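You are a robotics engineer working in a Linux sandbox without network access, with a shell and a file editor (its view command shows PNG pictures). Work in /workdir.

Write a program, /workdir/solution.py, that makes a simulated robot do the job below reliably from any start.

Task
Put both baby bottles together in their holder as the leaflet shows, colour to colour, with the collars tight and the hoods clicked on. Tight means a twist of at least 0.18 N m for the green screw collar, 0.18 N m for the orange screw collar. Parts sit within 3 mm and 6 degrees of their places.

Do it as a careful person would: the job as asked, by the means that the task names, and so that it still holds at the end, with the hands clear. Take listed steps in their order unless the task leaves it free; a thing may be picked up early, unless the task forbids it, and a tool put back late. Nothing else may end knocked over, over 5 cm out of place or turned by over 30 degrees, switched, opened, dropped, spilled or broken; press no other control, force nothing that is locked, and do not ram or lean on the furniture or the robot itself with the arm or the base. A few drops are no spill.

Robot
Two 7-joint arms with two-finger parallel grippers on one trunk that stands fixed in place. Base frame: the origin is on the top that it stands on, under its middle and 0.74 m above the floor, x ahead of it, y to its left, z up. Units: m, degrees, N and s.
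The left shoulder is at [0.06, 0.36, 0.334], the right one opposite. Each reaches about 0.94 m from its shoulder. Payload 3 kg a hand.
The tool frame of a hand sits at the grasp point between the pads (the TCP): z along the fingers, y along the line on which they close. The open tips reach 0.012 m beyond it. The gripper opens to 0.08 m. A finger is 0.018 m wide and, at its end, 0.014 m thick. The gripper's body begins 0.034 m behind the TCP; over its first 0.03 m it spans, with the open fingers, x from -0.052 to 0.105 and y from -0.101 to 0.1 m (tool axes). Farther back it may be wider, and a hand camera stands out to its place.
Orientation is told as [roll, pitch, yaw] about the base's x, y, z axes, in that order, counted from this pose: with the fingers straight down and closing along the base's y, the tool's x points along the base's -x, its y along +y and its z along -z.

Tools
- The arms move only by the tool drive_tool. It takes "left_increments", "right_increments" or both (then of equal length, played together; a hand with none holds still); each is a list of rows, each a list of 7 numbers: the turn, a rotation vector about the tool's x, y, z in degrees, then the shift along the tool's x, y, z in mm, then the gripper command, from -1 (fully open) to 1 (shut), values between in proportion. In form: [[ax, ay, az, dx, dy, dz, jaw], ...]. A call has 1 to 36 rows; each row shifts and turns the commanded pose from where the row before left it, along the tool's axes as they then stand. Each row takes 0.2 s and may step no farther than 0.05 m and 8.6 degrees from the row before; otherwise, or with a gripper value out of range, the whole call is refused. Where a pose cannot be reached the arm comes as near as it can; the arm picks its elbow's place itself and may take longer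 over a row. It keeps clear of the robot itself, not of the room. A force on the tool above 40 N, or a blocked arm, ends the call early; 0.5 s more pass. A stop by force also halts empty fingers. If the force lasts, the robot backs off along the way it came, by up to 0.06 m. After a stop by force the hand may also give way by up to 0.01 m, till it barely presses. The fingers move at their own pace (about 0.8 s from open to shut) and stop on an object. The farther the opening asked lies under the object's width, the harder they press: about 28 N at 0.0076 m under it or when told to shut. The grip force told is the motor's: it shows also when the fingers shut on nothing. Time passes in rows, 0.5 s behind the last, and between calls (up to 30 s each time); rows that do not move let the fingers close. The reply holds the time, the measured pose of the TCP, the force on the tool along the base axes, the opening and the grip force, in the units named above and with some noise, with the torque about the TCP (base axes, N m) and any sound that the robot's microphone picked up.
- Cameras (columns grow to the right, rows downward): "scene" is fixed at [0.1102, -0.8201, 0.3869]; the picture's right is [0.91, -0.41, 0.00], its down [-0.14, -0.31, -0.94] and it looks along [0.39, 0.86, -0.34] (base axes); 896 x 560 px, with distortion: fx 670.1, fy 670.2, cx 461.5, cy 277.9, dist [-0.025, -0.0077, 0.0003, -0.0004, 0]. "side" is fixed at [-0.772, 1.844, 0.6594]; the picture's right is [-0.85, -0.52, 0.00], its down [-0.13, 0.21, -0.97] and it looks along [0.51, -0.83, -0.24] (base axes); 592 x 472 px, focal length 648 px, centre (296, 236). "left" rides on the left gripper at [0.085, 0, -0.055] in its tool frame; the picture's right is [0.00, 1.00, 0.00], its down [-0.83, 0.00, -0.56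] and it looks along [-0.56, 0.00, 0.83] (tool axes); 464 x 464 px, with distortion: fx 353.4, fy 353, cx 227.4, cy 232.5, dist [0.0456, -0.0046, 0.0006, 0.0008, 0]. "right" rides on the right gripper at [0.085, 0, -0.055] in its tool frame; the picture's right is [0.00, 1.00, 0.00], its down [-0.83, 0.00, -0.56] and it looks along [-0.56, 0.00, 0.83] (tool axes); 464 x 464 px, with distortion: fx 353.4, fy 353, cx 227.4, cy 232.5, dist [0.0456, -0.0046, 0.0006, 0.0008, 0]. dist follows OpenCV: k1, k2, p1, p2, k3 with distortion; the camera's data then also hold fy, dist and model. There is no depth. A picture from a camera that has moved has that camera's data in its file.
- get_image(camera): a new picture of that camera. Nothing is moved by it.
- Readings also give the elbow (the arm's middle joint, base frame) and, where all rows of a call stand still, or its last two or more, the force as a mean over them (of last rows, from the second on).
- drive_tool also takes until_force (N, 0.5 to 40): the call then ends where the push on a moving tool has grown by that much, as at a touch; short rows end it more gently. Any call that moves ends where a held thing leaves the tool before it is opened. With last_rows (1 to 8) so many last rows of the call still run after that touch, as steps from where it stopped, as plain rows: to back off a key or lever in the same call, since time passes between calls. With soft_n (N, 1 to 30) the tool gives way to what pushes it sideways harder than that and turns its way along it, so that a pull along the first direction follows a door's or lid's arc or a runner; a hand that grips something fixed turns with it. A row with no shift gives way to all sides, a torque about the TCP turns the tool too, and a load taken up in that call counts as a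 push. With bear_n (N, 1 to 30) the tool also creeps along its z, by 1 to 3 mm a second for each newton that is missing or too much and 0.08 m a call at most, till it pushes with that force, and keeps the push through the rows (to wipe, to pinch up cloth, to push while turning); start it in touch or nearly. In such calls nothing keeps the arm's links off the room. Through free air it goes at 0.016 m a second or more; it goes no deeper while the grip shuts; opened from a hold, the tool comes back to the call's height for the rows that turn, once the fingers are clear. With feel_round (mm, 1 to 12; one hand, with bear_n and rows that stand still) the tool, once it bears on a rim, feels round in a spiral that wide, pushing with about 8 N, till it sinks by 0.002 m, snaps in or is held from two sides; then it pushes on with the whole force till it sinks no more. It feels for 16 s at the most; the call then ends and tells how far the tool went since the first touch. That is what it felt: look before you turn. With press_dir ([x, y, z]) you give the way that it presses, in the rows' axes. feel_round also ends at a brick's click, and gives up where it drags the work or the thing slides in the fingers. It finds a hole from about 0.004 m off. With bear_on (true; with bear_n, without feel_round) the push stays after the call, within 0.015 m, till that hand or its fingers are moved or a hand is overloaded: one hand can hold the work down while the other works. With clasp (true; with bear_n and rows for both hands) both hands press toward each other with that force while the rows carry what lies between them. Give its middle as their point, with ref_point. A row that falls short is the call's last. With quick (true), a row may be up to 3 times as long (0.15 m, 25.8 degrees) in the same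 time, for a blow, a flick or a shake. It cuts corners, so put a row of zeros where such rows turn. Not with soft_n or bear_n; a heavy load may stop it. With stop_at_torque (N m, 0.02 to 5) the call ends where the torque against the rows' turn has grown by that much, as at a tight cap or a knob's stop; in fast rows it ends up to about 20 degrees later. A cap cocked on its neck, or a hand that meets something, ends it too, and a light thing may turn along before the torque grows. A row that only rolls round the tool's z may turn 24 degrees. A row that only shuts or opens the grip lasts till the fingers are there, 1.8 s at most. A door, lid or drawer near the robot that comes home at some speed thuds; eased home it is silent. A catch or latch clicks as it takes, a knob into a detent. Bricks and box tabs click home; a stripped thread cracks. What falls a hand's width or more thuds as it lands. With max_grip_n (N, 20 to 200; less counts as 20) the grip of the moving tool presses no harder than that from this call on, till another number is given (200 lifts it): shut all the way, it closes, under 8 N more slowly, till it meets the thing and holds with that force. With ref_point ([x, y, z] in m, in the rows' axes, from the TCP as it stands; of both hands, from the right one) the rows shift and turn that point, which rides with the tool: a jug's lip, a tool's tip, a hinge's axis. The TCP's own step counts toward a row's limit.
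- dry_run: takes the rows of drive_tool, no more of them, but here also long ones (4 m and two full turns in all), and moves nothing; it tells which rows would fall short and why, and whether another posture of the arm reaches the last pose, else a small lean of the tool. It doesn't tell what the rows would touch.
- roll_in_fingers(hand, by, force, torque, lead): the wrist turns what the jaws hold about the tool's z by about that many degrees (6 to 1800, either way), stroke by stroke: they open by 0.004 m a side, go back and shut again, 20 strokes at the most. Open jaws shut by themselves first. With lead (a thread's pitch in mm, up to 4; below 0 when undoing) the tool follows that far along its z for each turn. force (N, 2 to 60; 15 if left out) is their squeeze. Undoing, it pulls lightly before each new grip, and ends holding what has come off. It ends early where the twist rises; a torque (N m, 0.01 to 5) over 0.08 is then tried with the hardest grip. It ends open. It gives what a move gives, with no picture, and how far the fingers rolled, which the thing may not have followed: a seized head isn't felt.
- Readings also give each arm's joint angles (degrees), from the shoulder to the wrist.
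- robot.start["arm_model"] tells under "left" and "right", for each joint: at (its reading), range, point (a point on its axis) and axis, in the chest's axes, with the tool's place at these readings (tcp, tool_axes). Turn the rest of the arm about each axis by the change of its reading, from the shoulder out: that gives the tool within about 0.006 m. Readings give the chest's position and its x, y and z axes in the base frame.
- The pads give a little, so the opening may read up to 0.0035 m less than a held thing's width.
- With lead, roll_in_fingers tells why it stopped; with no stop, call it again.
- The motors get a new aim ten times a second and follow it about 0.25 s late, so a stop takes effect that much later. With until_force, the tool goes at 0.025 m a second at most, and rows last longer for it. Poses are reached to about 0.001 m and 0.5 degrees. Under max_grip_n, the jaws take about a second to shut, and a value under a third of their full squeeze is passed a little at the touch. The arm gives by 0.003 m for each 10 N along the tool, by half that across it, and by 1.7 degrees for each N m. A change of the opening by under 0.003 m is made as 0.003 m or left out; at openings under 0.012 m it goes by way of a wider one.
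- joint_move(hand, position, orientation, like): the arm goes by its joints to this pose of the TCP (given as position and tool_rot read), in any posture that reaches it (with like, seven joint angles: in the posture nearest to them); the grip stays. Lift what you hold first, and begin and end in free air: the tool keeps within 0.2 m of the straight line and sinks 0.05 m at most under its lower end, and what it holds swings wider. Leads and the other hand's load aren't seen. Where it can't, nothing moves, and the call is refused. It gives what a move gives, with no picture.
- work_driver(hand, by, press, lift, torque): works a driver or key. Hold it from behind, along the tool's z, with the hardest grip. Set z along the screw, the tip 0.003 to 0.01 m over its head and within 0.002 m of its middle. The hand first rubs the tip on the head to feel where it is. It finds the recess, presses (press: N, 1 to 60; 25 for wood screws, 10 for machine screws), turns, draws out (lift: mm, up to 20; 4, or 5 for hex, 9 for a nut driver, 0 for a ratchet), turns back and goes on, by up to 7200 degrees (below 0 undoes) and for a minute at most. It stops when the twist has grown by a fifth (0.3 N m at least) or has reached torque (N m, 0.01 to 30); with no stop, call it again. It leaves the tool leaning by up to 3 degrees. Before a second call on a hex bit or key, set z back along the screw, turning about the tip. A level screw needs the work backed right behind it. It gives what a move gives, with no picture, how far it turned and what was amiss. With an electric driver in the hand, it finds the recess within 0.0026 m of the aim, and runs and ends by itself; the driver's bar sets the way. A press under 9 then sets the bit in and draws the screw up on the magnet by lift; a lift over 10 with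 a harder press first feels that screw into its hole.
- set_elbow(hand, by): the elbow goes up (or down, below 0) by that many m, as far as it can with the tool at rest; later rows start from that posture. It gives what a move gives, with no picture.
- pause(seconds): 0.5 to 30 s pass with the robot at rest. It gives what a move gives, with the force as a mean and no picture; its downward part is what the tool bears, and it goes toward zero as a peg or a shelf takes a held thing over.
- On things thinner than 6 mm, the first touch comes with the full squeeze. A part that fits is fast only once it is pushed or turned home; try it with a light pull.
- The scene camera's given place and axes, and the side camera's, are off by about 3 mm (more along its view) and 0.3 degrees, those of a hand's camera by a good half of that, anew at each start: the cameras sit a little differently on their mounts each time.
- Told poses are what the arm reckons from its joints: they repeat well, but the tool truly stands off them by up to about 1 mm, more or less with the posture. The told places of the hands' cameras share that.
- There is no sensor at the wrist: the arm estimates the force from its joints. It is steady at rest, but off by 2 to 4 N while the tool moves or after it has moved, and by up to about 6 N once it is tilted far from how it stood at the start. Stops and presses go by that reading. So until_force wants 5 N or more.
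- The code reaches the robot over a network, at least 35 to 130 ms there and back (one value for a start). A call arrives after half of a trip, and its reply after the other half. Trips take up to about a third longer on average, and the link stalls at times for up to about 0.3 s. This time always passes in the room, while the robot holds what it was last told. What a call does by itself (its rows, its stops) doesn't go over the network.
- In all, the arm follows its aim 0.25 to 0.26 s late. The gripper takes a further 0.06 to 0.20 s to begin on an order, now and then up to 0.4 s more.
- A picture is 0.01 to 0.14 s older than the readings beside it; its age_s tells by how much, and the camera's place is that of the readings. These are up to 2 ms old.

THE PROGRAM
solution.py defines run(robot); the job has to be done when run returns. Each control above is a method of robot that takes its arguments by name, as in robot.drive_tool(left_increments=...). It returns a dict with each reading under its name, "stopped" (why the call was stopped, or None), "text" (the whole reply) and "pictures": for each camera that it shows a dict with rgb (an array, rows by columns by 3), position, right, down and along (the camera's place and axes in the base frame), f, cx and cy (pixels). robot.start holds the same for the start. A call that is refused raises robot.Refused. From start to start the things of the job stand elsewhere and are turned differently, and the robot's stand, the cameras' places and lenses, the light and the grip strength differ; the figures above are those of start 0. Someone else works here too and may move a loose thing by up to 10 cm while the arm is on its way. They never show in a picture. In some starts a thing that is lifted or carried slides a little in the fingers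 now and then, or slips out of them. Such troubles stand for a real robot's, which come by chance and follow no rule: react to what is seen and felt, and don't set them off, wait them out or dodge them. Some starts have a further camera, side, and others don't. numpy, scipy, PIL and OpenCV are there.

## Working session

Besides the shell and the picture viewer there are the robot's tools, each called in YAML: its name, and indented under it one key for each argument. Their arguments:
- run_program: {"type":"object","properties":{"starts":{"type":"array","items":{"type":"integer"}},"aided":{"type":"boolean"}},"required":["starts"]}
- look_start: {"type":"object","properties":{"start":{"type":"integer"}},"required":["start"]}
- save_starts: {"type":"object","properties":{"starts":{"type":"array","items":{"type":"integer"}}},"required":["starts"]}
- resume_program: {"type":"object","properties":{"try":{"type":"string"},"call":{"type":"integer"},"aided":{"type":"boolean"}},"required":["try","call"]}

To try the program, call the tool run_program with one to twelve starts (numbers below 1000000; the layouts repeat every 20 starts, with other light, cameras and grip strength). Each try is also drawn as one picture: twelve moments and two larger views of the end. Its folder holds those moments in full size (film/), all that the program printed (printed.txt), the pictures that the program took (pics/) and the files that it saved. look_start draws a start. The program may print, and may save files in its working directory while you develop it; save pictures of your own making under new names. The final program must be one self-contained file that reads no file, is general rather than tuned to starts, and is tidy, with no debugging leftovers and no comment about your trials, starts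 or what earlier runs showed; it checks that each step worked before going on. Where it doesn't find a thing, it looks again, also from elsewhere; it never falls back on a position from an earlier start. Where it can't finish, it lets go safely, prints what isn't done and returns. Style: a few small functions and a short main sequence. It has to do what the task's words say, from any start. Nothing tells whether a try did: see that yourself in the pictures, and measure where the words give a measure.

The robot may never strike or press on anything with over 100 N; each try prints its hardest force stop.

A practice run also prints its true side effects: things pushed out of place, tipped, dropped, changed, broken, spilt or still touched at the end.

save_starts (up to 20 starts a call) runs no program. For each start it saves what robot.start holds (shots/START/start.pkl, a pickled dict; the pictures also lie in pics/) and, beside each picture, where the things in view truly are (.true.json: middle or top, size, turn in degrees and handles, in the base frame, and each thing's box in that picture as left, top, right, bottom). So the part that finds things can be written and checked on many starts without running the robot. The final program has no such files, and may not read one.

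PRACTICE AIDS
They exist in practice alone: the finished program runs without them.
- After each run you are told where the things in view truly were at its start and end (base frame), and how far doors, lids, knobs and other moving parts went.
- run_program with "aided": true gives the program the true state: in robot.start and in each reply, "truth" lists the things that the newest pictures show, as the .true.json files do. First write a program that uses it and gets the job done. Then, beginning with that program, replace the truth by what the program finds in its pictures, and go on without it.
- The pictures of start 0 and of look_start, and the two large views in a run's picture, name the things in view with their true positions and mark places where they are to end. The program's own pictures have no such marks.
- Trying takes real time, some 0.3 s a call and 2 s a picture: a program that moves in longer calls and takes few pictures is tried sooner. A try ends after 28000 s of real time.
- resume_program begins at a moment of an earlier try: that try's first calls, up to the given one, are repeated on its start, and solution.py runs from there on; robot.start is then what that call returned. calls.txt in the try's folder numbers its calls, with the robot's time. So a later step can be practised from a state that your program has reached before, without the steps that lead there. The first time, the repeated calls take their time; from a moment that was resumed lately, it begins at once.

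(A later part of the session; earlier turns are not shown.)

View /tmp/m0.png

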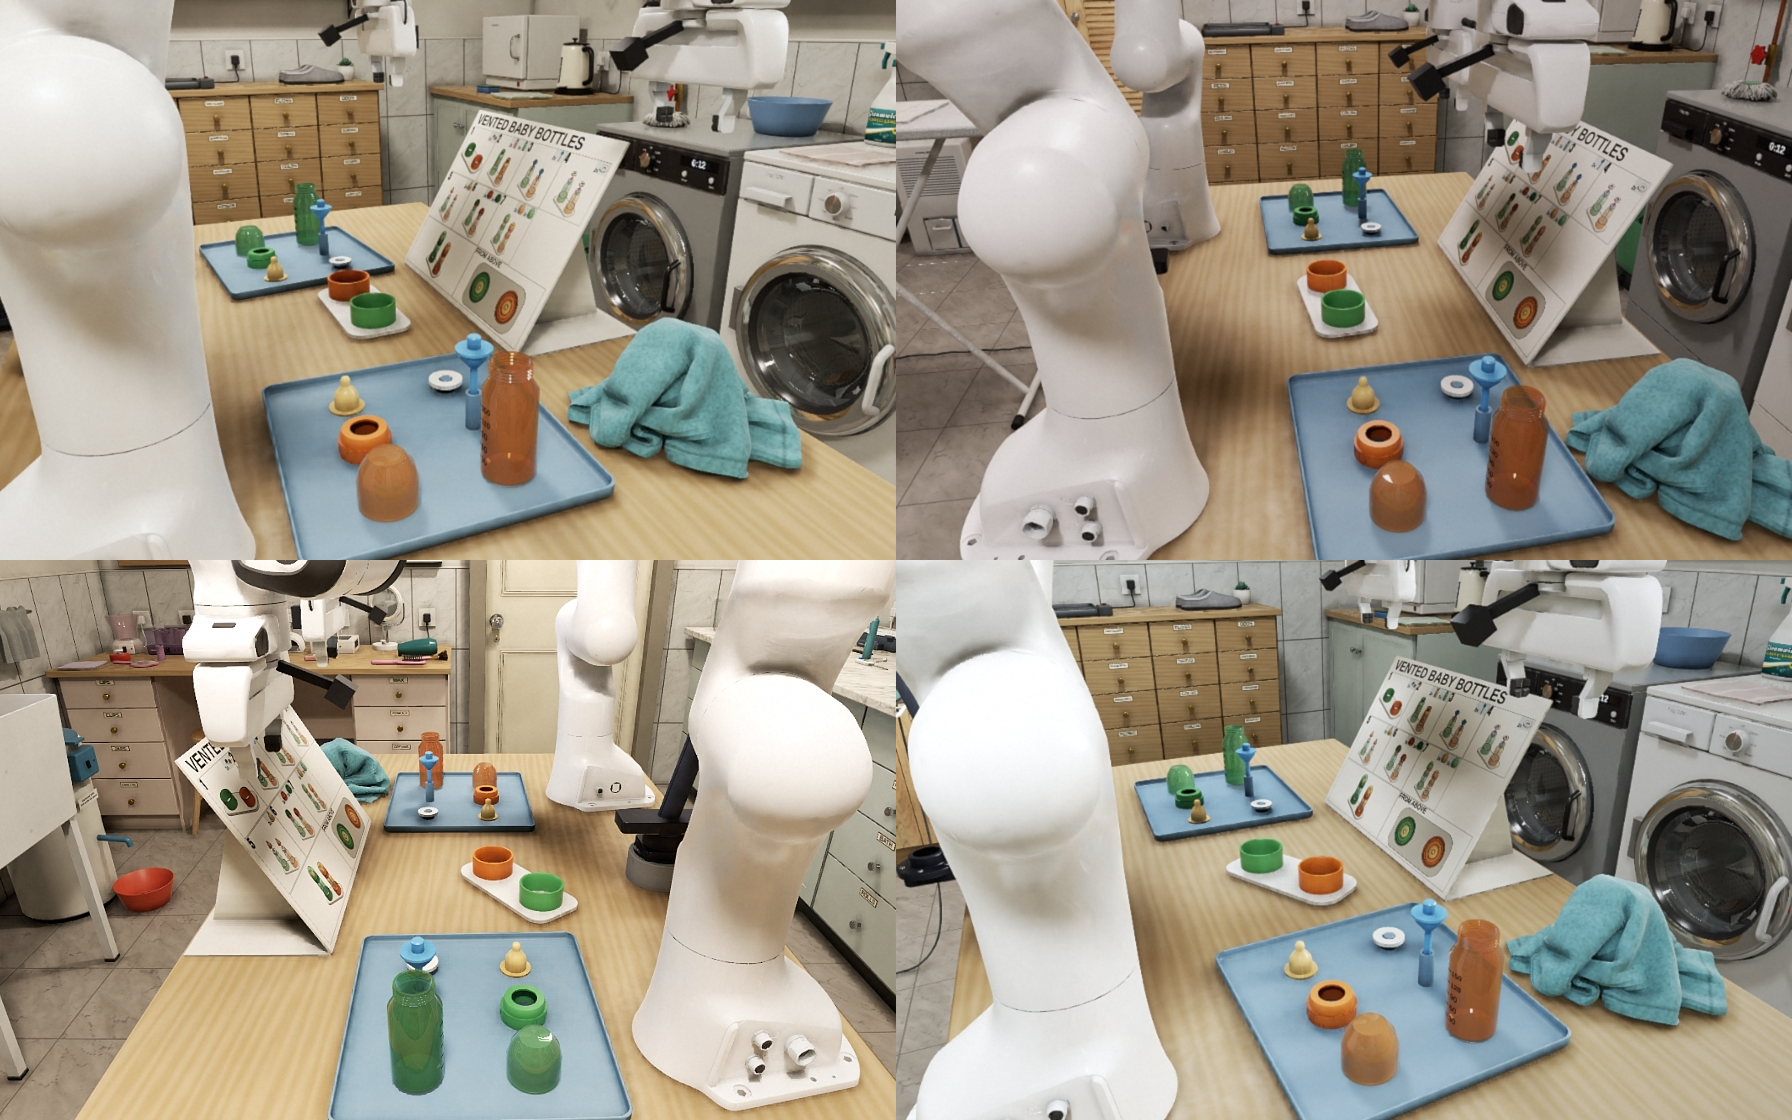

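```bash
cd /workdir; grep -E "^---|holder|leaflet|tray|baby bottle \[" /tmp/all.txt | awk '{printf "%s", $0; if ($0 ~ /holder/) printf "\n"; else printf " |"}' | sed 's/\[0.052, 0.052, 0.116\]//g; s/\[0.004, 0.12\]//g; s/\[0.42, 0.193, 0.265\]//g; s/\[0.0, 0.265\]//g; s/\[0.3, 0.28, 0.044\]//g; s/\[0.0, 0.044\]//g; s/\[0.0, 0.038\]//g; s/  */ /g'; grep -v "^---" /tmp/all.txt | sed -E 's/\[[^]]*\]//' | sed -E 's/\] -?[0-9.]+ \[/] [/' | sort | uniq -c
python3 -c "
import pickle,cv2,numpy as np
ims=[pickle.load(open(f'/workdir/shots/{s}/start.pkl','rb'))['pictures']['scene']['rgb'] for s in range(4,20)]
ims=[cv2.resize(i,(448,280),interpolation=cv2.INTER_AREA) for i in ims]
cv2.imwrite('/tmp/m.png',np.vstack([np.hstack(ims[k:k+4]) for k in range(0,16,4)])[:,:,::-1])
for s in range(20):
    d=pickle.load(open(f'/workdir/shots/{s}/start.pkl','rb'))
    print(s,d['left_position'],d['left_tool_rot'],d['right_position'],d['right_tool_rot'],d['pictures']['scene']['position'],list(d['pictures']), d['arm_model']['left']['point'][0], d['pictures']['left']['f'], d['pictures']['left']['rgb'].shape)
"
```

```text
--- 0 | baby bottle leaflet [0.575, 0.05, 0.133] -90.0 | first bottle tray [0.299, 0.357, 0.022] -84.0 | green baby bottle [0.35, 0.448, 0.062] -84.0 | orange baby bottle [0.361, -0.365, 0.062] -93.0 | twin bottle holder [0.347, 0.075, 0.019] [0.2, 0.092, 0.038] 92.0 
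--- 1 | baby bottle leaflet [0.625, 0.0, 0.133] -90.0 | green baby bottle [0.414, 0.449, 0.062] -89.0 | orange baby bottle [0.425, -0.421, 0.062] -89.0 | second bottle tray [0.364, -0.337, 0.022] -89.0 | twin bottle holder [0.31, 0.009, 0.019] [0.2, 0.092, 0.038] 95.0 
--- 2 | baby bottle leaflet [0.577, -0.005, 0.133] -90.0 | first bottle tray [0.302, 0.323, 0.022] -89.0 | green baby bottle [0.36, 0.409, 0.062] -89.0 | orange baby bottle [0.374, -0.405, 0.062] -90.0 | twin bottle holder [0.231, 0.037, 0.019] [0.2, 0.092, 0.038] -54.0 
--- 3 | baby bottle leaflet [0.624, 0.02, 0.133] -90.0 | green baby bottle [0.412, 0.41, 0.062] -91.0 | orange baby bottle [0.414, -0.425, 0.062] -89.0 | second bottle tray [0.352, -0.342, 0.022] -89.0 | twin bottle holder [0.364, -0.034, 0.019] [0.2, 0.092, 0.038] -60.0 
--- 4 | baby bottle leaflet [0.629, 0.02, 0.133] -90.0 | first bottle tray [0.37, 0.31, 0.022] -91.0 | green baby bottle [0.431, 0.394, 0.062] -91.0 | orange baby bottle [0.409, -0.396, 0.062] -92.0 | twin bottle holder [0.283, -0.02, 0.019] [0.2, 0.092, 0.038] 142.0 
--- 5 | baby bottle leaflet [0.576, -0.054, 0.133] -90.0 | green baby bottle [0.361, 0.384, 0.062] -91.0 | orange baby bottle [0.374, -0.467, 0.062] -88.0 | second bottle tray [0.312, -0.383, 0.022] -88.0 | twin bottle holder [0.23, -0.009, 0.019] [0.2, 0.092, 0.038] -176.0 
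--- 6 | baby bottle leaflet [0.625, 0.05, 0.133] -90.0 | first bottle tray [0.361, 0.399, 0.022] -91.0 | green baby bottle [0.422, 0.483, 0.062] -91.0 | orange baby bottle [0.411, -0.358, 0.062] -94.0 | twin bottle holder [0.352, 0.12, 0.019] [0.2, 0.092, 0.038] -167.0 
--- 7 | baby bottle leaflet [0.58, -0.052, 0.133] -91.0 | green baby bottle [0.359, 0.37, 0.062] -91.0 | orange baby bottle [0.365, -0.469, 0.062] -92.0 | second bottle tray [0.308, -0.382, 0.022] -92.0 | twin bottle holder [0.258, 0.013, 0.019] [0.2, 0.092, 0.038] -26.0 
--- 8 | baby bottle leaflet [0.626, 0.077, 0.133] -91.0 | first bottle tray [0.353, 0.42, 0.022] -98.0 | green baby bottle [0.424, 0.496, 0.062] -98.0 | orange baby bottle [0.407, -0.329, 0.062] -92.0 | twin bottle holder [0.33, 0.073, 0.019] [0.2, 0.092, 0.038] 44.0 
--- 9 | baby bottle leaflet [0.627, -0.086, 0.133] -88.0 | green baby bottle [0.406, 0.405, 0.062] -88.0 | orange baby bottle [0.412, -0.417, 0.062] -93.0 | second bottle tray [0.356, -0.329, 0.022] -93.0 | twin bottle holder [0.309, 0.058, 0.019] [0.2, 0.092, 0.038] -18.0 
--- 10 | baby bottle leaflet [0.62, 0.084, 0.133] -88.0 | first bottle tray [0.35, 0.404, 0.022] -95.0 | green baby bottle [0.417, 0.484, 0.062] -95.0 | orange baby bottle [0.408, -0.345, 0.062] -92.0 | twin bottle holder [0.301, 0.069, 0.019] [0.2, 0.092, 0.038] 177.0 
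--- 11 | baby bottle leaflet [0.625, -0.006, 0.133] -92.0 | green baby bottle [0.419, 0.41, 0.062] -95.0 | orange baby bottle [0.423, -0.403, 0.062] -90.0 | second bottle tray [0.363, -0.318, 0.022] -90.0 | twin bottle holder [0.359, -0.004, 0.019] [0.2, 0.092, 0.038] 52.0 
--- 12 | baby bottle leaflet [0.619, -0.029, 0.133] -90.0 | green baby bottle [0.421, 0.426, 0.062] -92.0 | orange baby bottle [0.401, -0.423, 0.062] -94.0 | second bottle tray [0.347, -0.334, 0.022] -94.0 | twin bottle holder [0.329, 0.037, 0.019] [0.2, 0.092, 0.038] 103.0 
--- 13 | baby bottle leaflet [0.629, -0.042, 0.133] -91.0 | green baby bottle [0.426, 0.345, 0.062] -95.0 | orange baby bottle [0.418, -0.445, 0.062] -88.0 | second bottle tray [0.356, -0.362, 0.022] -88.0 | twin bottle holder [0.34, -0.023, 0.019] [0.2, 0.092, 0.038] -28.0 
--- 14 | baby bottle leaflet [0.577, 0.006, 0.133] -89.0 | first bottle tray [0.302, 0.384, 0.022] -87.0 | green baby bottle [0.357, 0.472, 0.062] -87.0 | orange baby bottle [0.367, -0.367, 0.062] -89.0 | twin bottle holder [0.372, 0.017, 0.019] [0.2, 0.092, 0.038] -83.0 
--- 15 | baby bottle leaflet [0.61, -0.002, 0.133] -90.0 | green baby bottle [0.475, 0.466, 0.062] -89.0 | orange baby bottle [0.404, -0.411, 0.062] -93.0 | second bottle tray [0.349, -0.323, 0.022] -93.0 | twin bottle holder [0.391, 0.038, 0.019] [0.2, 0.092, 0.038] 71.0 
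--- 16 | baby bottle leaflet [0.633, 0.028, 0.133] -90.0 | green baby bottle [0.408, 0.402, 0.062] -85.0 | orange baby bottle [0.425, -0.396, 0.062] -90.0 | second bottle tray [0.365, -0.31, 0.022] -90.0 | twin bottle holder [0.304, 0.007, 0.019] [0.2, 0.092, 0.038] -35.0 
--- 17 | baby bottle leaflet [0.625, 0.0, 0.133] -90.0 | green baby bottle [0.413, 0.416, 0.062] -89.0 | orange baby bottle [0.426, -0.428, 0.062] -88.0 | second bottle tray [0.363, -0.345, 0.022] -88.0 | twin bottle holder [0.367, 0.018, 0.019] [0.2, 0.092, 0.038] 136.0 
--- 18 | baby bottle leaflet [0.585, 0.037, 0.133] -90.0 | first bottle tray [0.306, 0.386, 0.022] -87.0 | green baby bottle [0.361, 0.475, 0.062] -87.0 | orange baby bottle [0.355, -0.342, 0.062] -91.0 | twin bottle holder [0.322, 0.077, 0.019] [0.2, 0.092, 0.038] 22.0 
--- 19 | baby bottle leaflet [0.623, 0.008, 0.133] -92.0 | first bottle tray [0.355, 0.375, 0.022] -92.0 | green baby bottle [0.418, 0.458, 0.062] -92.0 | orange baby bottle [0.415, -0.347, 0.062] -90.0 | twin bottle holder [0.378, 0.052, 0.019] [0.2, 0.092, 0.038] 74.0 
     20    baby bottle leaflet  [0.42, 0.193, 0.265] [0.0, 0.265]
     40    baby bottle teat  [0.038, 0.038, 0.038] [0.004, 0.042]
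     40    blue vent tube  [0.038, 0.038, 0.104] [0.004, 0.108]
      9    first bottle tray  [0.3, 0.28, 0.044] [0.0, 0.044]
     20    green baby bottle  [0.052, 0.052, 0.116] [0.004, 0.12]
     20    green screw collar  [0.052, 0.052, 0.025] [0.004, 0.029]
     20    green teat hood  [0.054, 0.054, 0.049] [0.004, 0.053]
     20    orange baby bottle  [0.052, 0.052, 0.116] [0.004, 0.12]
     20    orange screw collar  [0.052, 0.052, 0.025] [0.004, 0.029]
     20    orange teat hood  [0.054, 0.054, 0.049] [0.004, 0.053]
     11    second bottle tray  [0.3, 0.28, 0.044] [0.0, 0.044]
     20    teal t-shirt  None None None
     20    twin bottle holder  [0.2, 0.092, 0.038] [0.0, 0.038]
     40    white vent ring  [0.038, 0.038, 0.004] [0.013, 0.018]
0 [0.4679, 0.2852, 0.3232] [0.0, 0.0, 0.0] [0.6477, -0.2426, 0.3047] [-0.1, -0.1, 0.2] [ 0.1102 -0.8201  0.3869] ['scene', 'right', 'left', 'side'] [0.06, 0.36, 0.0] 353.4 (464, 464, 3)
1 [0.5391, 0.1994, 0.2715] [0.0, 0.0, 0.0] [0.4604, -0.2556, 0.3079] [0.0, 0.0, 0.0] [ 0.199  -0.8772  0.4777] ['scene', 'right', 'left', 'side'] [0.06, 0.36, 0.0] 353.4 (464, 464, 3)
2 [0.5327, 0.2105, 0.2751] [0.0, 0.0, 0.1] [0.546, -0.2604, 0.3066] [0.0, -0.1, 0.1] [0.3234 0.8614 0.4799] ['scene', 'right', 'left', 'side'] [0.06, 0.36, 0.0] 353.4 (464, 464, 3)
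3 [0.6456, 0.2423, 0.3303] [0.0, -0.1, 0.1] [0.5172, -0.3681, 0.3213] [0.0, 0.0, 0.2] [ 0.0857 -0.8564  0.4482] ['scene', 'right', 'left', 'side'] [0.06, 0.36, 0.0] 353.4 (464, 464, 3)
4 [0.6359, 0.2381, 0.2864] [0.0, 0.0, 0.1] [0.5613, -0.2845, 0.3513] [0.0, 0.0, 0.0] [0.0417 0.8351 0.3326] ['scene', 'right', 'left', 'side'] [0.06, 0.36, 0.0] 353.4 (464, 464, 3)
5 [0.5882, 0.0643, 0.3472] [0.0, 0.0, 0.0] [0.5011, -0.3746, 0.3441] [-0.1, 0.1, 0.0] [ 0.5414 -0.898   0.4456] ['scene', 'right', 'left', 'side'] [0.06, 0.36, 0.0] 353.4 (464, 464, 3)
6 [0.5117, 0.3354, 0.3217] [0.0, 0.0, 0.0] [0.59, -0.1957, 0.2977] [0.0, 0.0, 0.0] [0.1586 0.9349 0.4394] ['scene', 'right', 'left', 'side'] [0.06, 0.36, 0.0] 353.4 (464, 464, 3)
7 [0.5615, 0.1, 0.3046] [0.0, 0.1, 0.0] [0.4632, -0.3751, 0.3403] [-0.1, 0.1, 0.1] [0.5588 0.7902 0.4509] ['scene', 'right', 'left', 'side'] [0.06, 0.36, 0.0] 353.4 (464, 464, 3)
8 [0.5092, 0.3562, 0.28] [0.0, 0.0, 0.0] [0.58, -0.1093, 0.2674] [0.0, -0.1, 0.0] [0.3144 0.975  0.4525] ['scene', 'right', 'left', 'side'] [0.06, 0.36, 0.0] 353.4 (464, 464, 3)
9 [0.6122, 0.2937, 0.3139] [0.0, 0.0, 0.0] [0.5061, -0.2539, 0.3438] [0.0, 0.0, 0.0] [0.2721 0.8729 0.4188] ['scene', 'right', 'left', 'side'] [0.06, 0.36, 0.0] 353.4 (464, 464, 3)
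10 [0.5532, 0.3428, 0.2808] [0.0, 0.0, 0.0] [0.5744, -0.2173, 0.3414] [0.0, 0.0, 0.0] [0.102  0.8968 0.5451] ['scene', 'right', 'left', 'side'] [0.06, 0.36, 0.0] 353.4 (464, 464, 3)
11 [0.6568, 0.2032, 0.2521] [0.0, 0.0, 0.0] [0.4691, -0.2804, 0.2477] [0.0, 0.1, -0.1] [0.2222 0.8758 0.4535] ['scene', 'right', 'left', 'side'] [0.06, 0.36, 0.0] 353.4 (464, 464, 3)
12 [0.6201, 0.2908, 0.3297] [0.0, 0.0, 0.0] [0.5339, -0.2851, 0.349] [0.0, 0.0, 0.0] [ 0.1123 -0.8652  0.4242] ['scene', 'right', 'left', 'side'] [0.06, 0.36, 0.0] 353.4 (464, 464, 3)
13 [0.5524, 0.0896, 0.3346] [0.0, 0.0, 0.0] [0.483, -0.3126, 0.3009] [0.0, 0.0, 0.0] [ 0.3403 -0.9092  0.4556] ['scene', 'right', 'left', 'side'] [0.06, 0.36, 0.0] 353.4 (464, 464, 3)
14 [0.5623, 0.2148, 0.2561] [-0.1, 0.0, 0.0] [0.6615, -0.1943, 0.2432] [0.0, 0.0, 0.0] [ 0.0806 -0.7888  0.4968] ['scene', 'right', 'left', 'side'] [0.06, 0.36, 0.0] 353.4 (464, 464, 3)
15 [0.5706, 0.2358, 0.3275] [0.0, -0.1, 0.2] [0.5334, -0.2337, 0.2419] [0.0, 0.0, 0.0] [0.5064 0.8963 0.4878] ['scene', 'right', 'left', 'side'] [0.06, 0.36, 0.0] 353.4 (464, 464, 3)
16 [0.5555, 0.2326, 0.3244] [0.0, 0.0, 0.0] [0.5397, -0.2858, 0.2967] [0.0, 0.0, 0.0] [0.0772 1.135  0.6845] ['scene', 'right', 'left', 'side'] [0.06, 0.36, 0.0] 353.4 (464, 464, 3)
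17 [0.6623, 0.1826, 0.3486] [0.0, 0.0, 0.0] [0.5064, -0.321, 0.3209] [-0.3, 0.3, 0.2] [0.1199 0.8666 0.3857] ['scene', 'right', 'left', 'side'] [0.06, 0.36, 0.0] 353.4 (464, 464, 3)
18 [0.5438, 0.2931, 0.3102] [0.0, 0.0, -0.1] [0.6269, -0.181, 0.3336] [0.0, 0.0, -0.1] [ 0.2996 -0.8044  0.4555] ['scene', 'right', 'left', 'side'] [0.06, 0.36, 0.0] 353.4 (464, 464, 3)
19 [0.4667, 0.2701, 0.2911] [0.0, 0.0, 0.1] [0.541, -0.2438, 0.3234] [0.0, 0.1, 0.0] [0.0817 0.9292 0.3368] ['scene', 'right', 'left', 'side'] [0.06, 0.36, 0.0] 353.4 (464, 464, 3)
```

View /tmp/m.png

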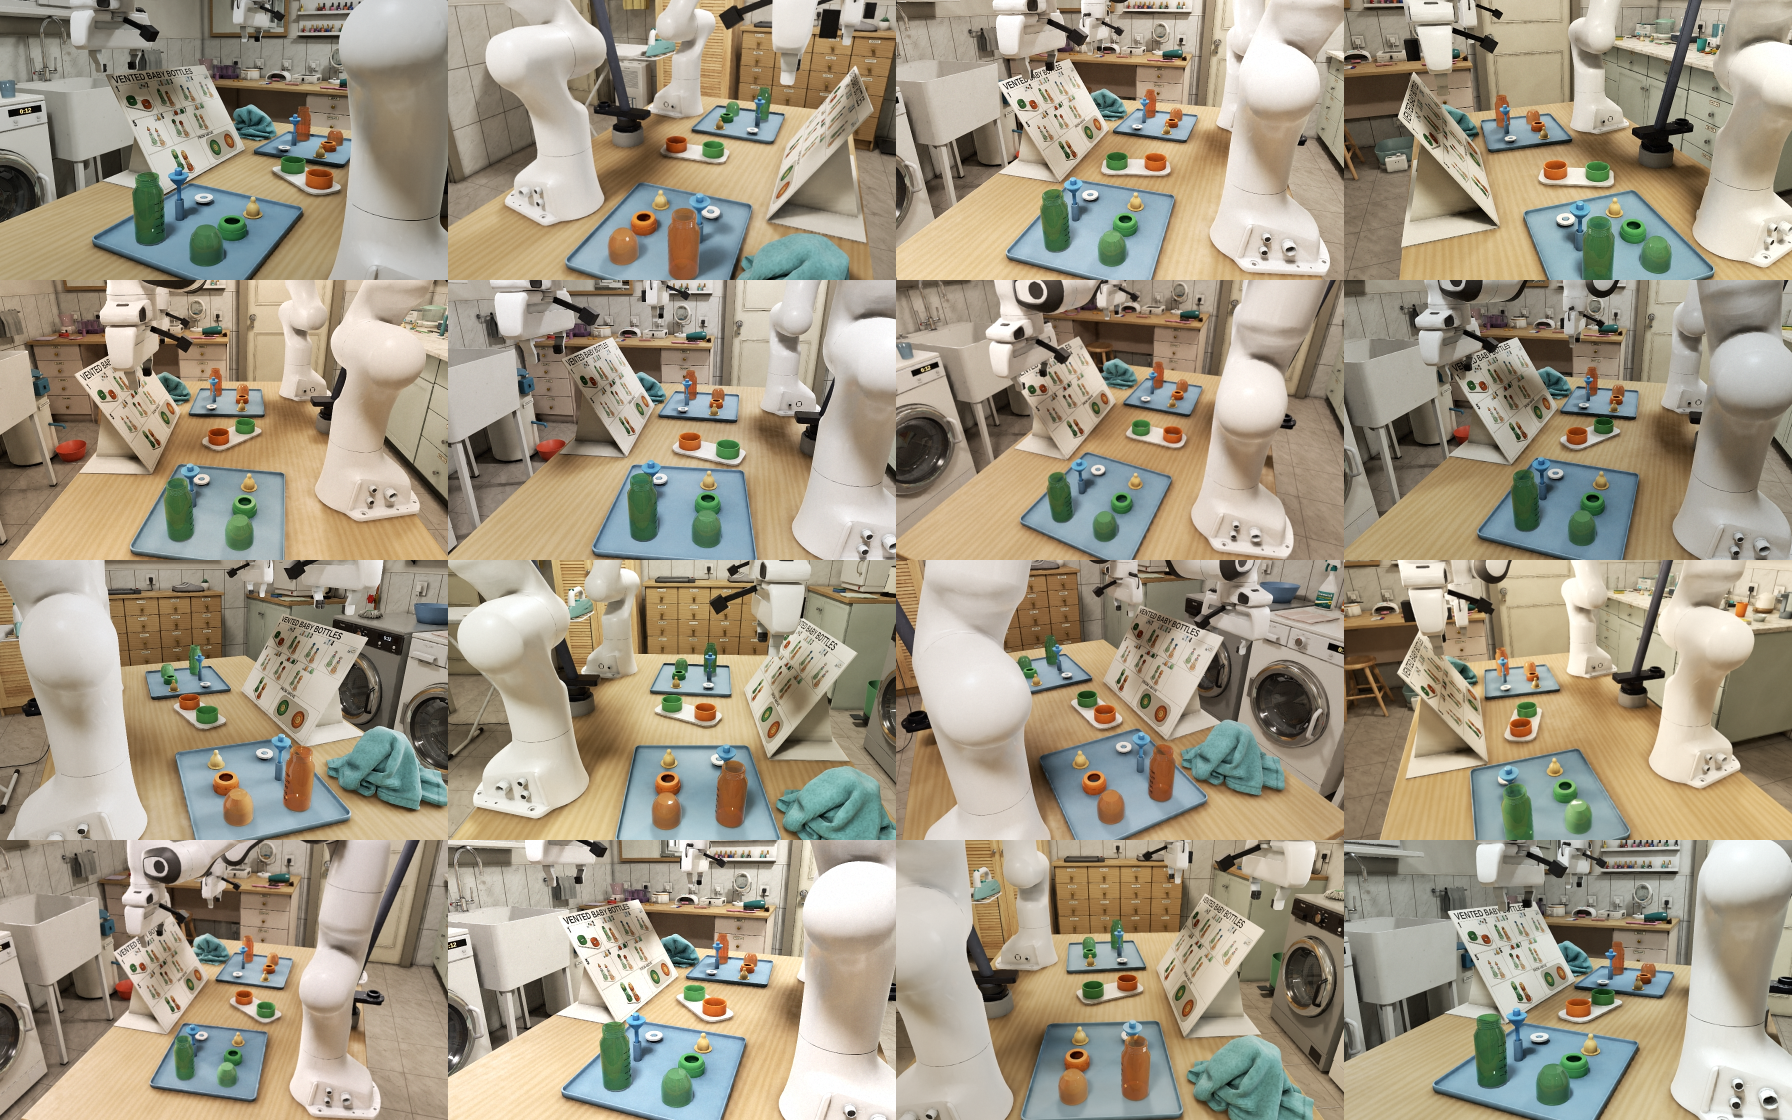

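```bash
mkdir -p /workdir/dev; cd /workdir; cat > dev/kit.py <<'EOF'
import numpy as np, cv2, pickle
from scipy.spatial.transform import Rotation as Rot

R0 = np.diag([-1.0, 1.0, -1.0])
CAM_AT = np.array([0.085, 0, -0.055])
CAM_ALONG = np.array([-0.56, 0, 0.83])

def orient(roll=0, pitch=0, yaw=0):
    return Rot.from_euler('xyz', [roll, pitch, yaw], degrees=True).as_matrix() @ R0

class Arm:
    def __init__(s, robot, name):
        s.robot, s.name = robot, name
        s.r = robot.start
        s.jaw = -1.0
    @property
    def p(s): return np.array(s.r[s.name + '_position'])
    @property
    def R(s): return orient(*s.r[s.name + '_tool_rot'])
    @property
    def F(s): return np.array(s.r[s.name + '_ft_force'])
    @property
    def w(s): return s.r[s.name + '_width']
    def rows(s, way, step=0.04, turn=8.0, jaw=None):
        p, R = s.p, s.R
        out = []
        for q, Q in way:
            q = np.array(q, float)
            Q = R if Q is None else Q
            rv = Rot.from_matrix(R.T @ Q).as_rotvec()
            n = max(1, int(np.ceil(max(np.linalg.norm(q - p) / step, np.degrees(np.linalg.norm(rv)) / turn))))
            d = (q - p) / n
            for i in range(n):
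                out.append([*np.degrees(rv / n), *(R.T @ d * 1000), s.jaw if jaw is None else jaw])
                R = R @ Rot.from_rotvec(rv / n).as_matrix()
            p = q
        return [[float(v) for v in r] for r in out]
    def drive(s, rows, **kw):
        for i in range(0, len(rows), 36):
            s.r = s.robot.drive_tool(**{s.name + '_increments': rows[i:i + 36]}, **kw)
            if s.r['stopped']: break
        return s.r
    def go(s, p, R=None, step=0.04, turn=8.0, **kw):
        return s.drive(s.rows([(p, R)], step, turn), **kw)
    def grip(s, jaw, **kw):
        s.jaw = jaw
        return s.drive([[0, 0, 0, 0, 0, 0, jaw]], **kw)
    def width(s, w, **kw):
        return s.grip(1 - w / 0.04, **kw)
    def look(s, cam=None):
        s.r = s.robot.get_image(camera=cam or s.name)
        return s.r['pictures'][cam or s.name]
    def say(s, tag=''):
        r = s.r; n = s.name
        print(tag, 't', r['t'], n, r[n + '_position'], r[n + '_tool_rot'], 'F', r[n + '_ft_force'], 'T', r[n + '_torque'], 'w', r[n + '_width'], 'g', r[n + '_grip_force'], 'stop', r['stopped'], {k: v for k, v in r.items() if k not in ('text', 'pictures', 'truth', 't', 'stopped','arm_model') and not k.startswith(('left', 'right', 'chest'))})

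def view_pose(target, dist, R):
    return np.array(target) - R @ (CAM_AT + CAM_ALONG * dist)

def truth(r, name, side=0):
    c = [t for t in r['truth'] if t['name'] == name and (side == 0 or t['centre'][1] * side > 0)]
    return c[0] if c else None
EOF
cat > dev/mk.sh <<'EOF'
#!/bin/bash
cat /workdir/dev/kit.py "$1" > /workdir/solution.py
EOF
chmod +x dev/mk.sh
cat > dev/e1.py <<'EOF'

def run(robot):
    L, Rr = Arm(robot, 'left'), Arm(robot, 'right')
    print(type(robot.start.get('truth')), [m for m in dir(robot) if not m.startswith('_')])
    R = orient(0, -20, 0)
    L.go(L.p + [-0.1, 0, 0.03])
    for (x, z) in [(0.625, 0.2), (0.57, 0.125), (0.52, 0.06)]:
        for y in (0.19, 0.10, 0.0, -0.09):
            L.go(view_pose([x, y, z], 0.19, R), R)
            L.say()
            if y==0.19: print(L.r['text'], list(L.r['pictures']))
            L.look()
    print(L.r['text'])
    L.go([0.35,0.2,0.3], orient())
    R = orient()
    for t in ([0.36, 0.363, 0.06], [0.25, 0.35, 0.02]):
        L.go(view_pose(t, 0.28, R), R); L.say(); L.look()
EOF
dev/mk.sh dev/e1.py
```

```text
(no output)
```

run_program:
  starts: [0]
  aided: true

```text
start 0: the program crashed; ended at 3 s after 3 calls; force stops 0; side effects: none; picture: runs/002_start0/film.png
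truly, at the start (base frame, m): twin bottle holder middle [0.347, 0.075, 0.019], turned 92.0 degrees; green baby bottle middle [0.35, 0.448, 0.062], turned -84.0 degrees; blue vent tube middle [0.359, 0.363, 0.056], turned -84.0 degrees; white vent ring middle [0.368, 0.279, 0.015], turned -84.0 degrees; baby bottle teat middle [0.253, 0.267, 0.023], turned -84.0 degrees; orange baby bottle middle [0.361, -0.365, 0.062], turned -93.0 degrees; blue vent tube middle [0.365, -0.28, 0.056], turned -93.0 degrees; white vent ring middle [0.369, -0.195, 0.015], turned -93.0 degrees; baby bottle teat middle [0.254, -0.19, 0.023], turned -93.0 degrees; green screw collar middle [0.244, 0.351, 0.017], turned -84.0 degrees; green teat hood middle [0.235, 0.436, 0.029], turned -84.0 degrees; orange screw collar middle [0.25, -0.275, 0.017], turned -93.0 degrees; orange teat hood middle [0.246, -0.36, 0.029], turned -93.0 degrees; teal t-shirt middle [0.563, -0.361, 0.032], its own corners (two of the hem, then the upper outer ends) [[0.484, -0.365, 0.001], [0.556, -0.357, 0.001], [0.612, -0.459, 0.001], [0.508, -0.284, 0.001]], the middle of its top edge [0.647, -0.383, 0.005], 21% lying open; baby bottle leaflet middle [0.575, 0.05, 0.133], turned -90.0 degrees; first bottle tray middle [0.299, 0.357, 0.022], turned -84.0 degrees
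truly, at the end (base frame, m): twin bottle holder middle [0.347, 0.075, 0.019], turned 92.0 degrees; green baby bottle middle [0.35, 0.448, 0.062], turned -84.0 degrees; blue vent tube middle [0.359, 0.363, 0.056], turned -84.0 degrees; white vent ring middle [0.368, 0.279, 0.015], turned -84.0 degrees; baby bottle teat middle [0.253, 0.267, 0.023], turned -84.0 degrees; orange baby bottle middle [0.361, -0.365, 0.062], turned -93.0 degrees; blue vent tube middle [0.365, -0.28, 0.056], turned -93.0 degrees; white vent ring middle [0.369, -0.195, 0.015], turned -93.0 degrees; baby bottle teat middle [0.254, -0.19, 0.023], turned -93.0 degrees; green screw collar middle [0.244, 0.351, 0.017], turned -84.0 degrees; green teat hood middle [0.235, 0.436, 0.029], turned -84.0 degrees; orange screw collar middle [0.25, -0.275, 0.017], turned -93.0 degrees; orange teat hood middle [0.246, -0.36, 0.029], turned -93.0 degrees; baby bottle leaflet middle [0.575, 0.05, 0.133], turned -90.0 degrees; teal t-shirt middle [0.563, -0.361, 0.032], its own corners (two of the hem, then the upper outer ends) [[0.484, -0.365, 0.001], [0.556, -0.357, 0.001], [0.612, -0.459, 0.001], [0.508, -0.284, 0.001]], the middle of its top edge [0.647, -0.383, 0.005], 21% lying open; first bottle tray middle [0.299, 0.357, 0.022], turned -84.0 degrees
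<class 'list'> ['Refused', 'start']
 t 3.0 left [0.5694, 0.1892, 0.2879] [-0.1, -19.6, 0.1] F [-0.4, -0.1, 2.7] T [0.27, -0.01, -0.05] w 0.08 g 0.0 stop None {}
t: 3.0
left_position: [0.5694, 0.1892, 0.2879]
left_tool_rot: [-0.1, -19.6, 0.1]
left_ft_force: [-0.4, -0.1, 2.7]
left_torque: [0.27, -0.01, -0.05]
left_width: 0.08
left_grip_force: 0.0
left_joint angles: [3.2, -5.9, 16.0, 138.4, -9.7, 29.1, 27.1]
left_elbow: [0.1049, 0.3349, 0.6571]
right_position: [0.6477, -0.2427, 0.3048]
right_tool_rot: [-0.1, -0.1, 0.2]
right_ft_force: [0.9, -1.4, 0.8]
right_torque: [0.13, 0.18, 0.1]
right_width: 0.08
right_grip_force: 0.1
right_joint angles: [5.3, 10.2, 6.4, 109.6, -1.4, 60.1, 12.0]
right_elbow: [0.1951, -0.3381, 0.631]
left joints allow a turn about the tool's z of: [240.0, -90.0]
chest position: [0.0, -0.0001, 0.3339]
chest axes: [[1.0, 0.0, 0.0], [0.0, 1.0, 0.0], [0.0, 0.0, 1.0]] []
Traceback (most recent call last):
  File "solution.py", line 71, in run
    L.go(view_pose([x, y, z], 0.19, R), R)
    ~~~~^^^^^^^^^^^^^^^^^^^^^^^^^^^^^^^^^^
  File "solution.py", line 44, in go
    return s.drive(s.rows([(p, R)], step, turn), **kw)
                   ~~~~~~^^^^^^^^^^^^^^^^^^^^^^
  File "solution.py", line 25, in rows
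    p, R = s.p, s.R
           ^^^
  File "solution.py", line 17, in p
    def p(s): return np.array(s.r[s.name + '_position'])
                              ~~~^^^^^^^^^^^^^^^^^^^^^^
KeyError: 'left_position'
```

```bash
cd /workdir; python3 - <<'EOF'
s=open('dev/kit.py').read()
s=s.replace("""        s.r = s.robot.get_image(camera=cam or s.name)
        return s.r['pictures'][cam or s.name]""","""        s.img = s.robot.get_image(camera=cam or s.name)
        return s.img['pictures'][cam or s.name]""")
open('dev/kit.py','w').write(s)
s=open('dev/e1.py').read()
s=s.replace("            if y==0.19: print(L.r['text'], list(L.r['pictures']))\n","").replace("    print(L.r['text'])\n","    print(L.img['text'], list(L.img), L.img['truth'][:2], list(L.r), len(L.r['truth']))\n")
open('dev/e1.py','w').write(s)
EOF
dev/mk.sh dev/e1.py
```

```text
(no output)
```

run_program:
  starts: [0]
  aided: true

```text
start 0: the program ran to its end; ended at 27 s after 30 calls; force stops 0; side effects: none; picture: runs/003_start0/film.png
truly, at the start (base frame, m): twin bottle holder middle [0.347, 0.075, 0.019], turned 92.0 degrees; green baby bottle middle [0.35, 0.448, 0.062], turned -84.0 degrees; blue vent tube middle [0.359, 0.363, 0.056], turned -84.0 degrees; white vent ring middle [0.368, 0.279, 0.015], turned -84.0 degrees; baby bottle teat middle [0.253, 0.267, 0.023], turned -84.0 degrees; orange baby bottle middle [0.361, -0.365, 0.062], turned -93.0 degrees; blue vent tube middle [0.365, -0.28, 0.056], turned -93.0 degrees; white vent ring middle [0.369, -0.195, 0.015], turned -93.0 degrees; baby bottle teat middle [0.254, -0.19, 0.023], turned -93.0 degrees; green screw collar middle [0.244, 0.351, 0.017], turned -84.0 degrees; green teat hood middle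 [0.235, 0.436, 0.029], turned -84.0 degrees; orange screw collar middle [0.25, -0.275, 0.017], turned -93.0 degrees; orange teat hood middle [0.246, -0.36, 0.029], turned -93.0 degrees; teal t-shirt middle [0.563, -0.361, 0.032], its own corners (two of the hem, then the upper outer ends) [[0.484, -0.365, 0.001], [0.556, -0.357, 0.001], [0.612, -0.459, 0.001], [0.508, -0.284, 0.001]], the middle of its top edge [0.647, -0.383, 0.005], 21% lying open; baby bottle leaflet middle [0.575, 0.05, 0.133], turned -90.0 degrees; first bottle tray middle [0.299, 0.357, 0.022], turned -84.0 degrees
truly, at the end (base frame, m): twin bottle holder middle [0.347, 0.075, 0.019], turned 92.0 degrees; green baby bottle middle [0.35, 0.448, 0.062], turned -84.0 degrees; blue vent tube middle [0.359, 0.363, 0.056], turned -84.0 degrees; white vent ring middle [0.368, 0.279, 0.015], turned -84.0 degrees; baby bottle teat middle [0.253, 0.267, 0.023], turned -84.0 degrees; orange baby bottle middle [0.361, -0.365, 0.062], turned -93.0 degrees; blue vent tube middle [0.365, -0.28, 0.056], turned -93.0 degrees; white vent ring middle [0.369, -0.195, 0.015], turned -93.0 degrees; baby bottle teat middle [0.254, -0.19, 0.023], turned -93.0 degrees; green screw collar middle [0.244, 0.351, 0.017], turned -84.0 degrees; green teat hood middle [0.235, 0.436, 0.029], turned -84.0 degrees; orange screw collar middle [0.25, -0.275, 0.017], turned -93.0 degrees; orange teat hood middle [0.246, -0.36, 0.029], turned -93.0 degrees; first bottle tray middle [0.299, 0.357, 0.022], turned -84.0 degrees; teal t-shirt middle [0.563, -0.361, 0.032], its own corners (two of the hem, then the upper outer ends) [[0.484, -0.365, 0.001], [0.556, -0.357, 0.001], [0.612, -0.459, 0.001], [0.508, -0.284, 0.001]],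 the middle of its top edge [0.647, -0.383, 0.005], 21% lying open; baby bottle leaflet middle [0.575, 0.05, 0.133], turned -90.0 degrees
used', 'start']
 t 3.0 left [0.5696, 0.1897, 0.2891] [-0.1, -19.6, 0.1] F [0.3, -0.1, 2.5] T [0.28, 0.06, -0.09] w 0.08 g 0.0 stop None {}
 t 4.5 left [0.5695, 0.1001, 0.2886] [0.1, -20.1, -0.2] F [-0.7, 0.9, 1.5] T [0.19, -0.01, -0.1] w 0.08 g 0.0 stop None {}
 t 5.8 left [0.5703, -0.0007, 0.2901] [0.2, -20.0, -0.2] F [0.0, 0.3, 1.0] T [0.07, 0.01, -0.14] w 0.08 g 0.0 stop None {}
 t 7.3 left [0.5701, -0.0896, 0.2892] [-0.2, -20.0, 0.5] F [0.3, 2.5, 2.1] T [-0.08, 0.08, -0.23] w 0.08 g 0.0 stop None {}
 t 9.8 left [0.5157, 0.1909, 0.2145] [0.0, -20.3, -0.4] F [0.1, 0.6, 2.0] T [0.14, 0.04, -0.1] w 0.08 g 0.0 stop None {}
 t 11.1 left [0.5153, 0.0992, 0.2138] [0.5, -19.7, 0.1] F [0.6, 0.7, 1.5] T [-0.15, 0.06, -0.03] w 0.08 g 0.1 stop None {}
 t 12.4 left [0.5149, -0.0001, 0.2148] [-0.3, -20.0, 0.4] F [-0.8, 0.0, 2.3] T [0.07, -0.01, -0.05] w 0.08 g 0.1 stop None {}
 t 13.7 left [0.5136, -0.0906, 0.2147] [-0.3, -19.9, -0.1] F [-0.3, 1.4, 1.6] T [-0.02, -0.08, 0.03] w 0.08 g 0.2 stop None {}
 t 16.2 left [0.4656, 0.1914, 0.1502] [0.0, -20.0, -0.5] F [-0.8, 0.2, 2.7] T [0.14, -0.17, -0.25] w 0.08 g 0.0 stop None {}
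 t 17.5 left [0.4656, 0.0992, 0.1486] [0.2, -19.9, 0.1] F [-1.5, 1.0, 1.5] T [0.04, -0.15, -0.29] w 0.08 g 0.1 stop None {}
 t 19.6 left [0.4658, 0.001, 0.149] [-0.2, -20.3, 0.2] F [1.4, -1.9, 1.5] T [0.37, 0.31, -0.09] w 0.08 g 0.0 stop None {}
 t 20.9 left [0.4641, -0.0894, 0.1489] [0.1, -20.1, 0.2] F [0.9, -0.4, 1.0] T [0.12, 0.16, 0.03] w 0.08 g 0.1 stop None {}
taken ['stopped', 'text', 'taken', 'truth', 'pictures'] [{'name': 'twin bottle holder', 'centre': [0.347, 0.075, 0.019], 'size': [0.2, 0.092, 0.038], 'yaw': 92.0, 'tilt': 0, 'foot_top_z': [0.0, 0.038]}, {'name': 'green baby bottle', 'centre': [0.35, 0.448, 0.062], 'size': [0.052, 0.052, 0.116], 'yaw': -84.0, 'tilt': 0, 'foot_top_z': [0.004, 0.12]}] ['stopped', 'text', 't', 'left_position', 'left_tool_rot', 'left_ft_force', 'left_torque', 'left_width', 'left_grip_force', 'left_joint angles', 'left_elbow', 'right_position', 'right_tool_rot', 'right_ft_force', 'right_torque', 'right_width', 'right_grip_force', 'right_joint angles', 'right_elbow', "left joints allow a turn about the tool's z of", 'chest position', 'chest axes', 'truth', 'pictures'] 16
 t 26.4 left [0.2933, 0.3485, 0.2448] [0.3, 0.3, -0.1] F [0.1, -0.8, -0.5] T [0.39, 0.0, 0.08] w 0.08 g 0.0 stop None {}
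 t 27.3 left [0.2933, 0.3485, 0.2448] [0.3, 0.3, -0.1] F [0.1, -0.8, -0.4] T [0.39, 0.0, 0.08] w 0.08 g 0.1 stop None {}
```

```bash
cd /workdir/runs/003_start0; ls . pics; cat calls.txt | cut -c1-200 | tail -8; python3 -c "
import cv2,glob,numpy as np
fs=sorted(glob.glob('pics/*left.png'))
print(fs)
ims=[cv2.imread(f)[::-1,::-1] for f in fs][-14:]
cv2.imwrite('/tmp/m.png',np.vstack([np.hstack(ims[k:k+4]) for k in range(0,12,4)]))
cv2.imwrite('/tmp/m2.png',np.hstack(ims[12:]))
"
```

```text
.:
calls.txt
film
film.png
pics
printed.txt
solution.py

pics:
000_left.json
000_left.png
000_right.json
000_right.png
000_scene.json
000_scene.png
000_side.json
000_side.png
003_left.json
003_left.png
005_left.json
005_left.png
008_left.json
008_left.png
010_left.json
010_left.png
012_left.json
012_left.png
015_left.json
015_left.png
017_left.json
017_left.png
019_left.json
019_left.png
022_left.json
022_left.png
024_left.json
024_left.png
026_left.json
026_left.png
028_left.json
028_left.png
032_left.json
032_left.png
034_left.json
034_left.png
23 19.7 s get_image
24 20.9 s drive_tool
25 21.0 s get_image
26 23.4 s drive_tool
27 26.4 s drive_tool
28 26.5 s get_image
29 27.3 s drive_tool
30 27.4 s get_image
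['pics/000_left.png', 'pics/003_left.png', 'pics/005_left.png', 'pics/008_left.png', 'pics/010_left.png', 'pics/012_left.png', 'pics/015_left.png', 'pics/017_left.png', 'pics/019_left.png', 'pics/022_left.png', 'pics/024_left.png', 'pics/026_left.png', 'pics/028_left.png', 'pics/032_left.png', 'pics/034_left.png']
```

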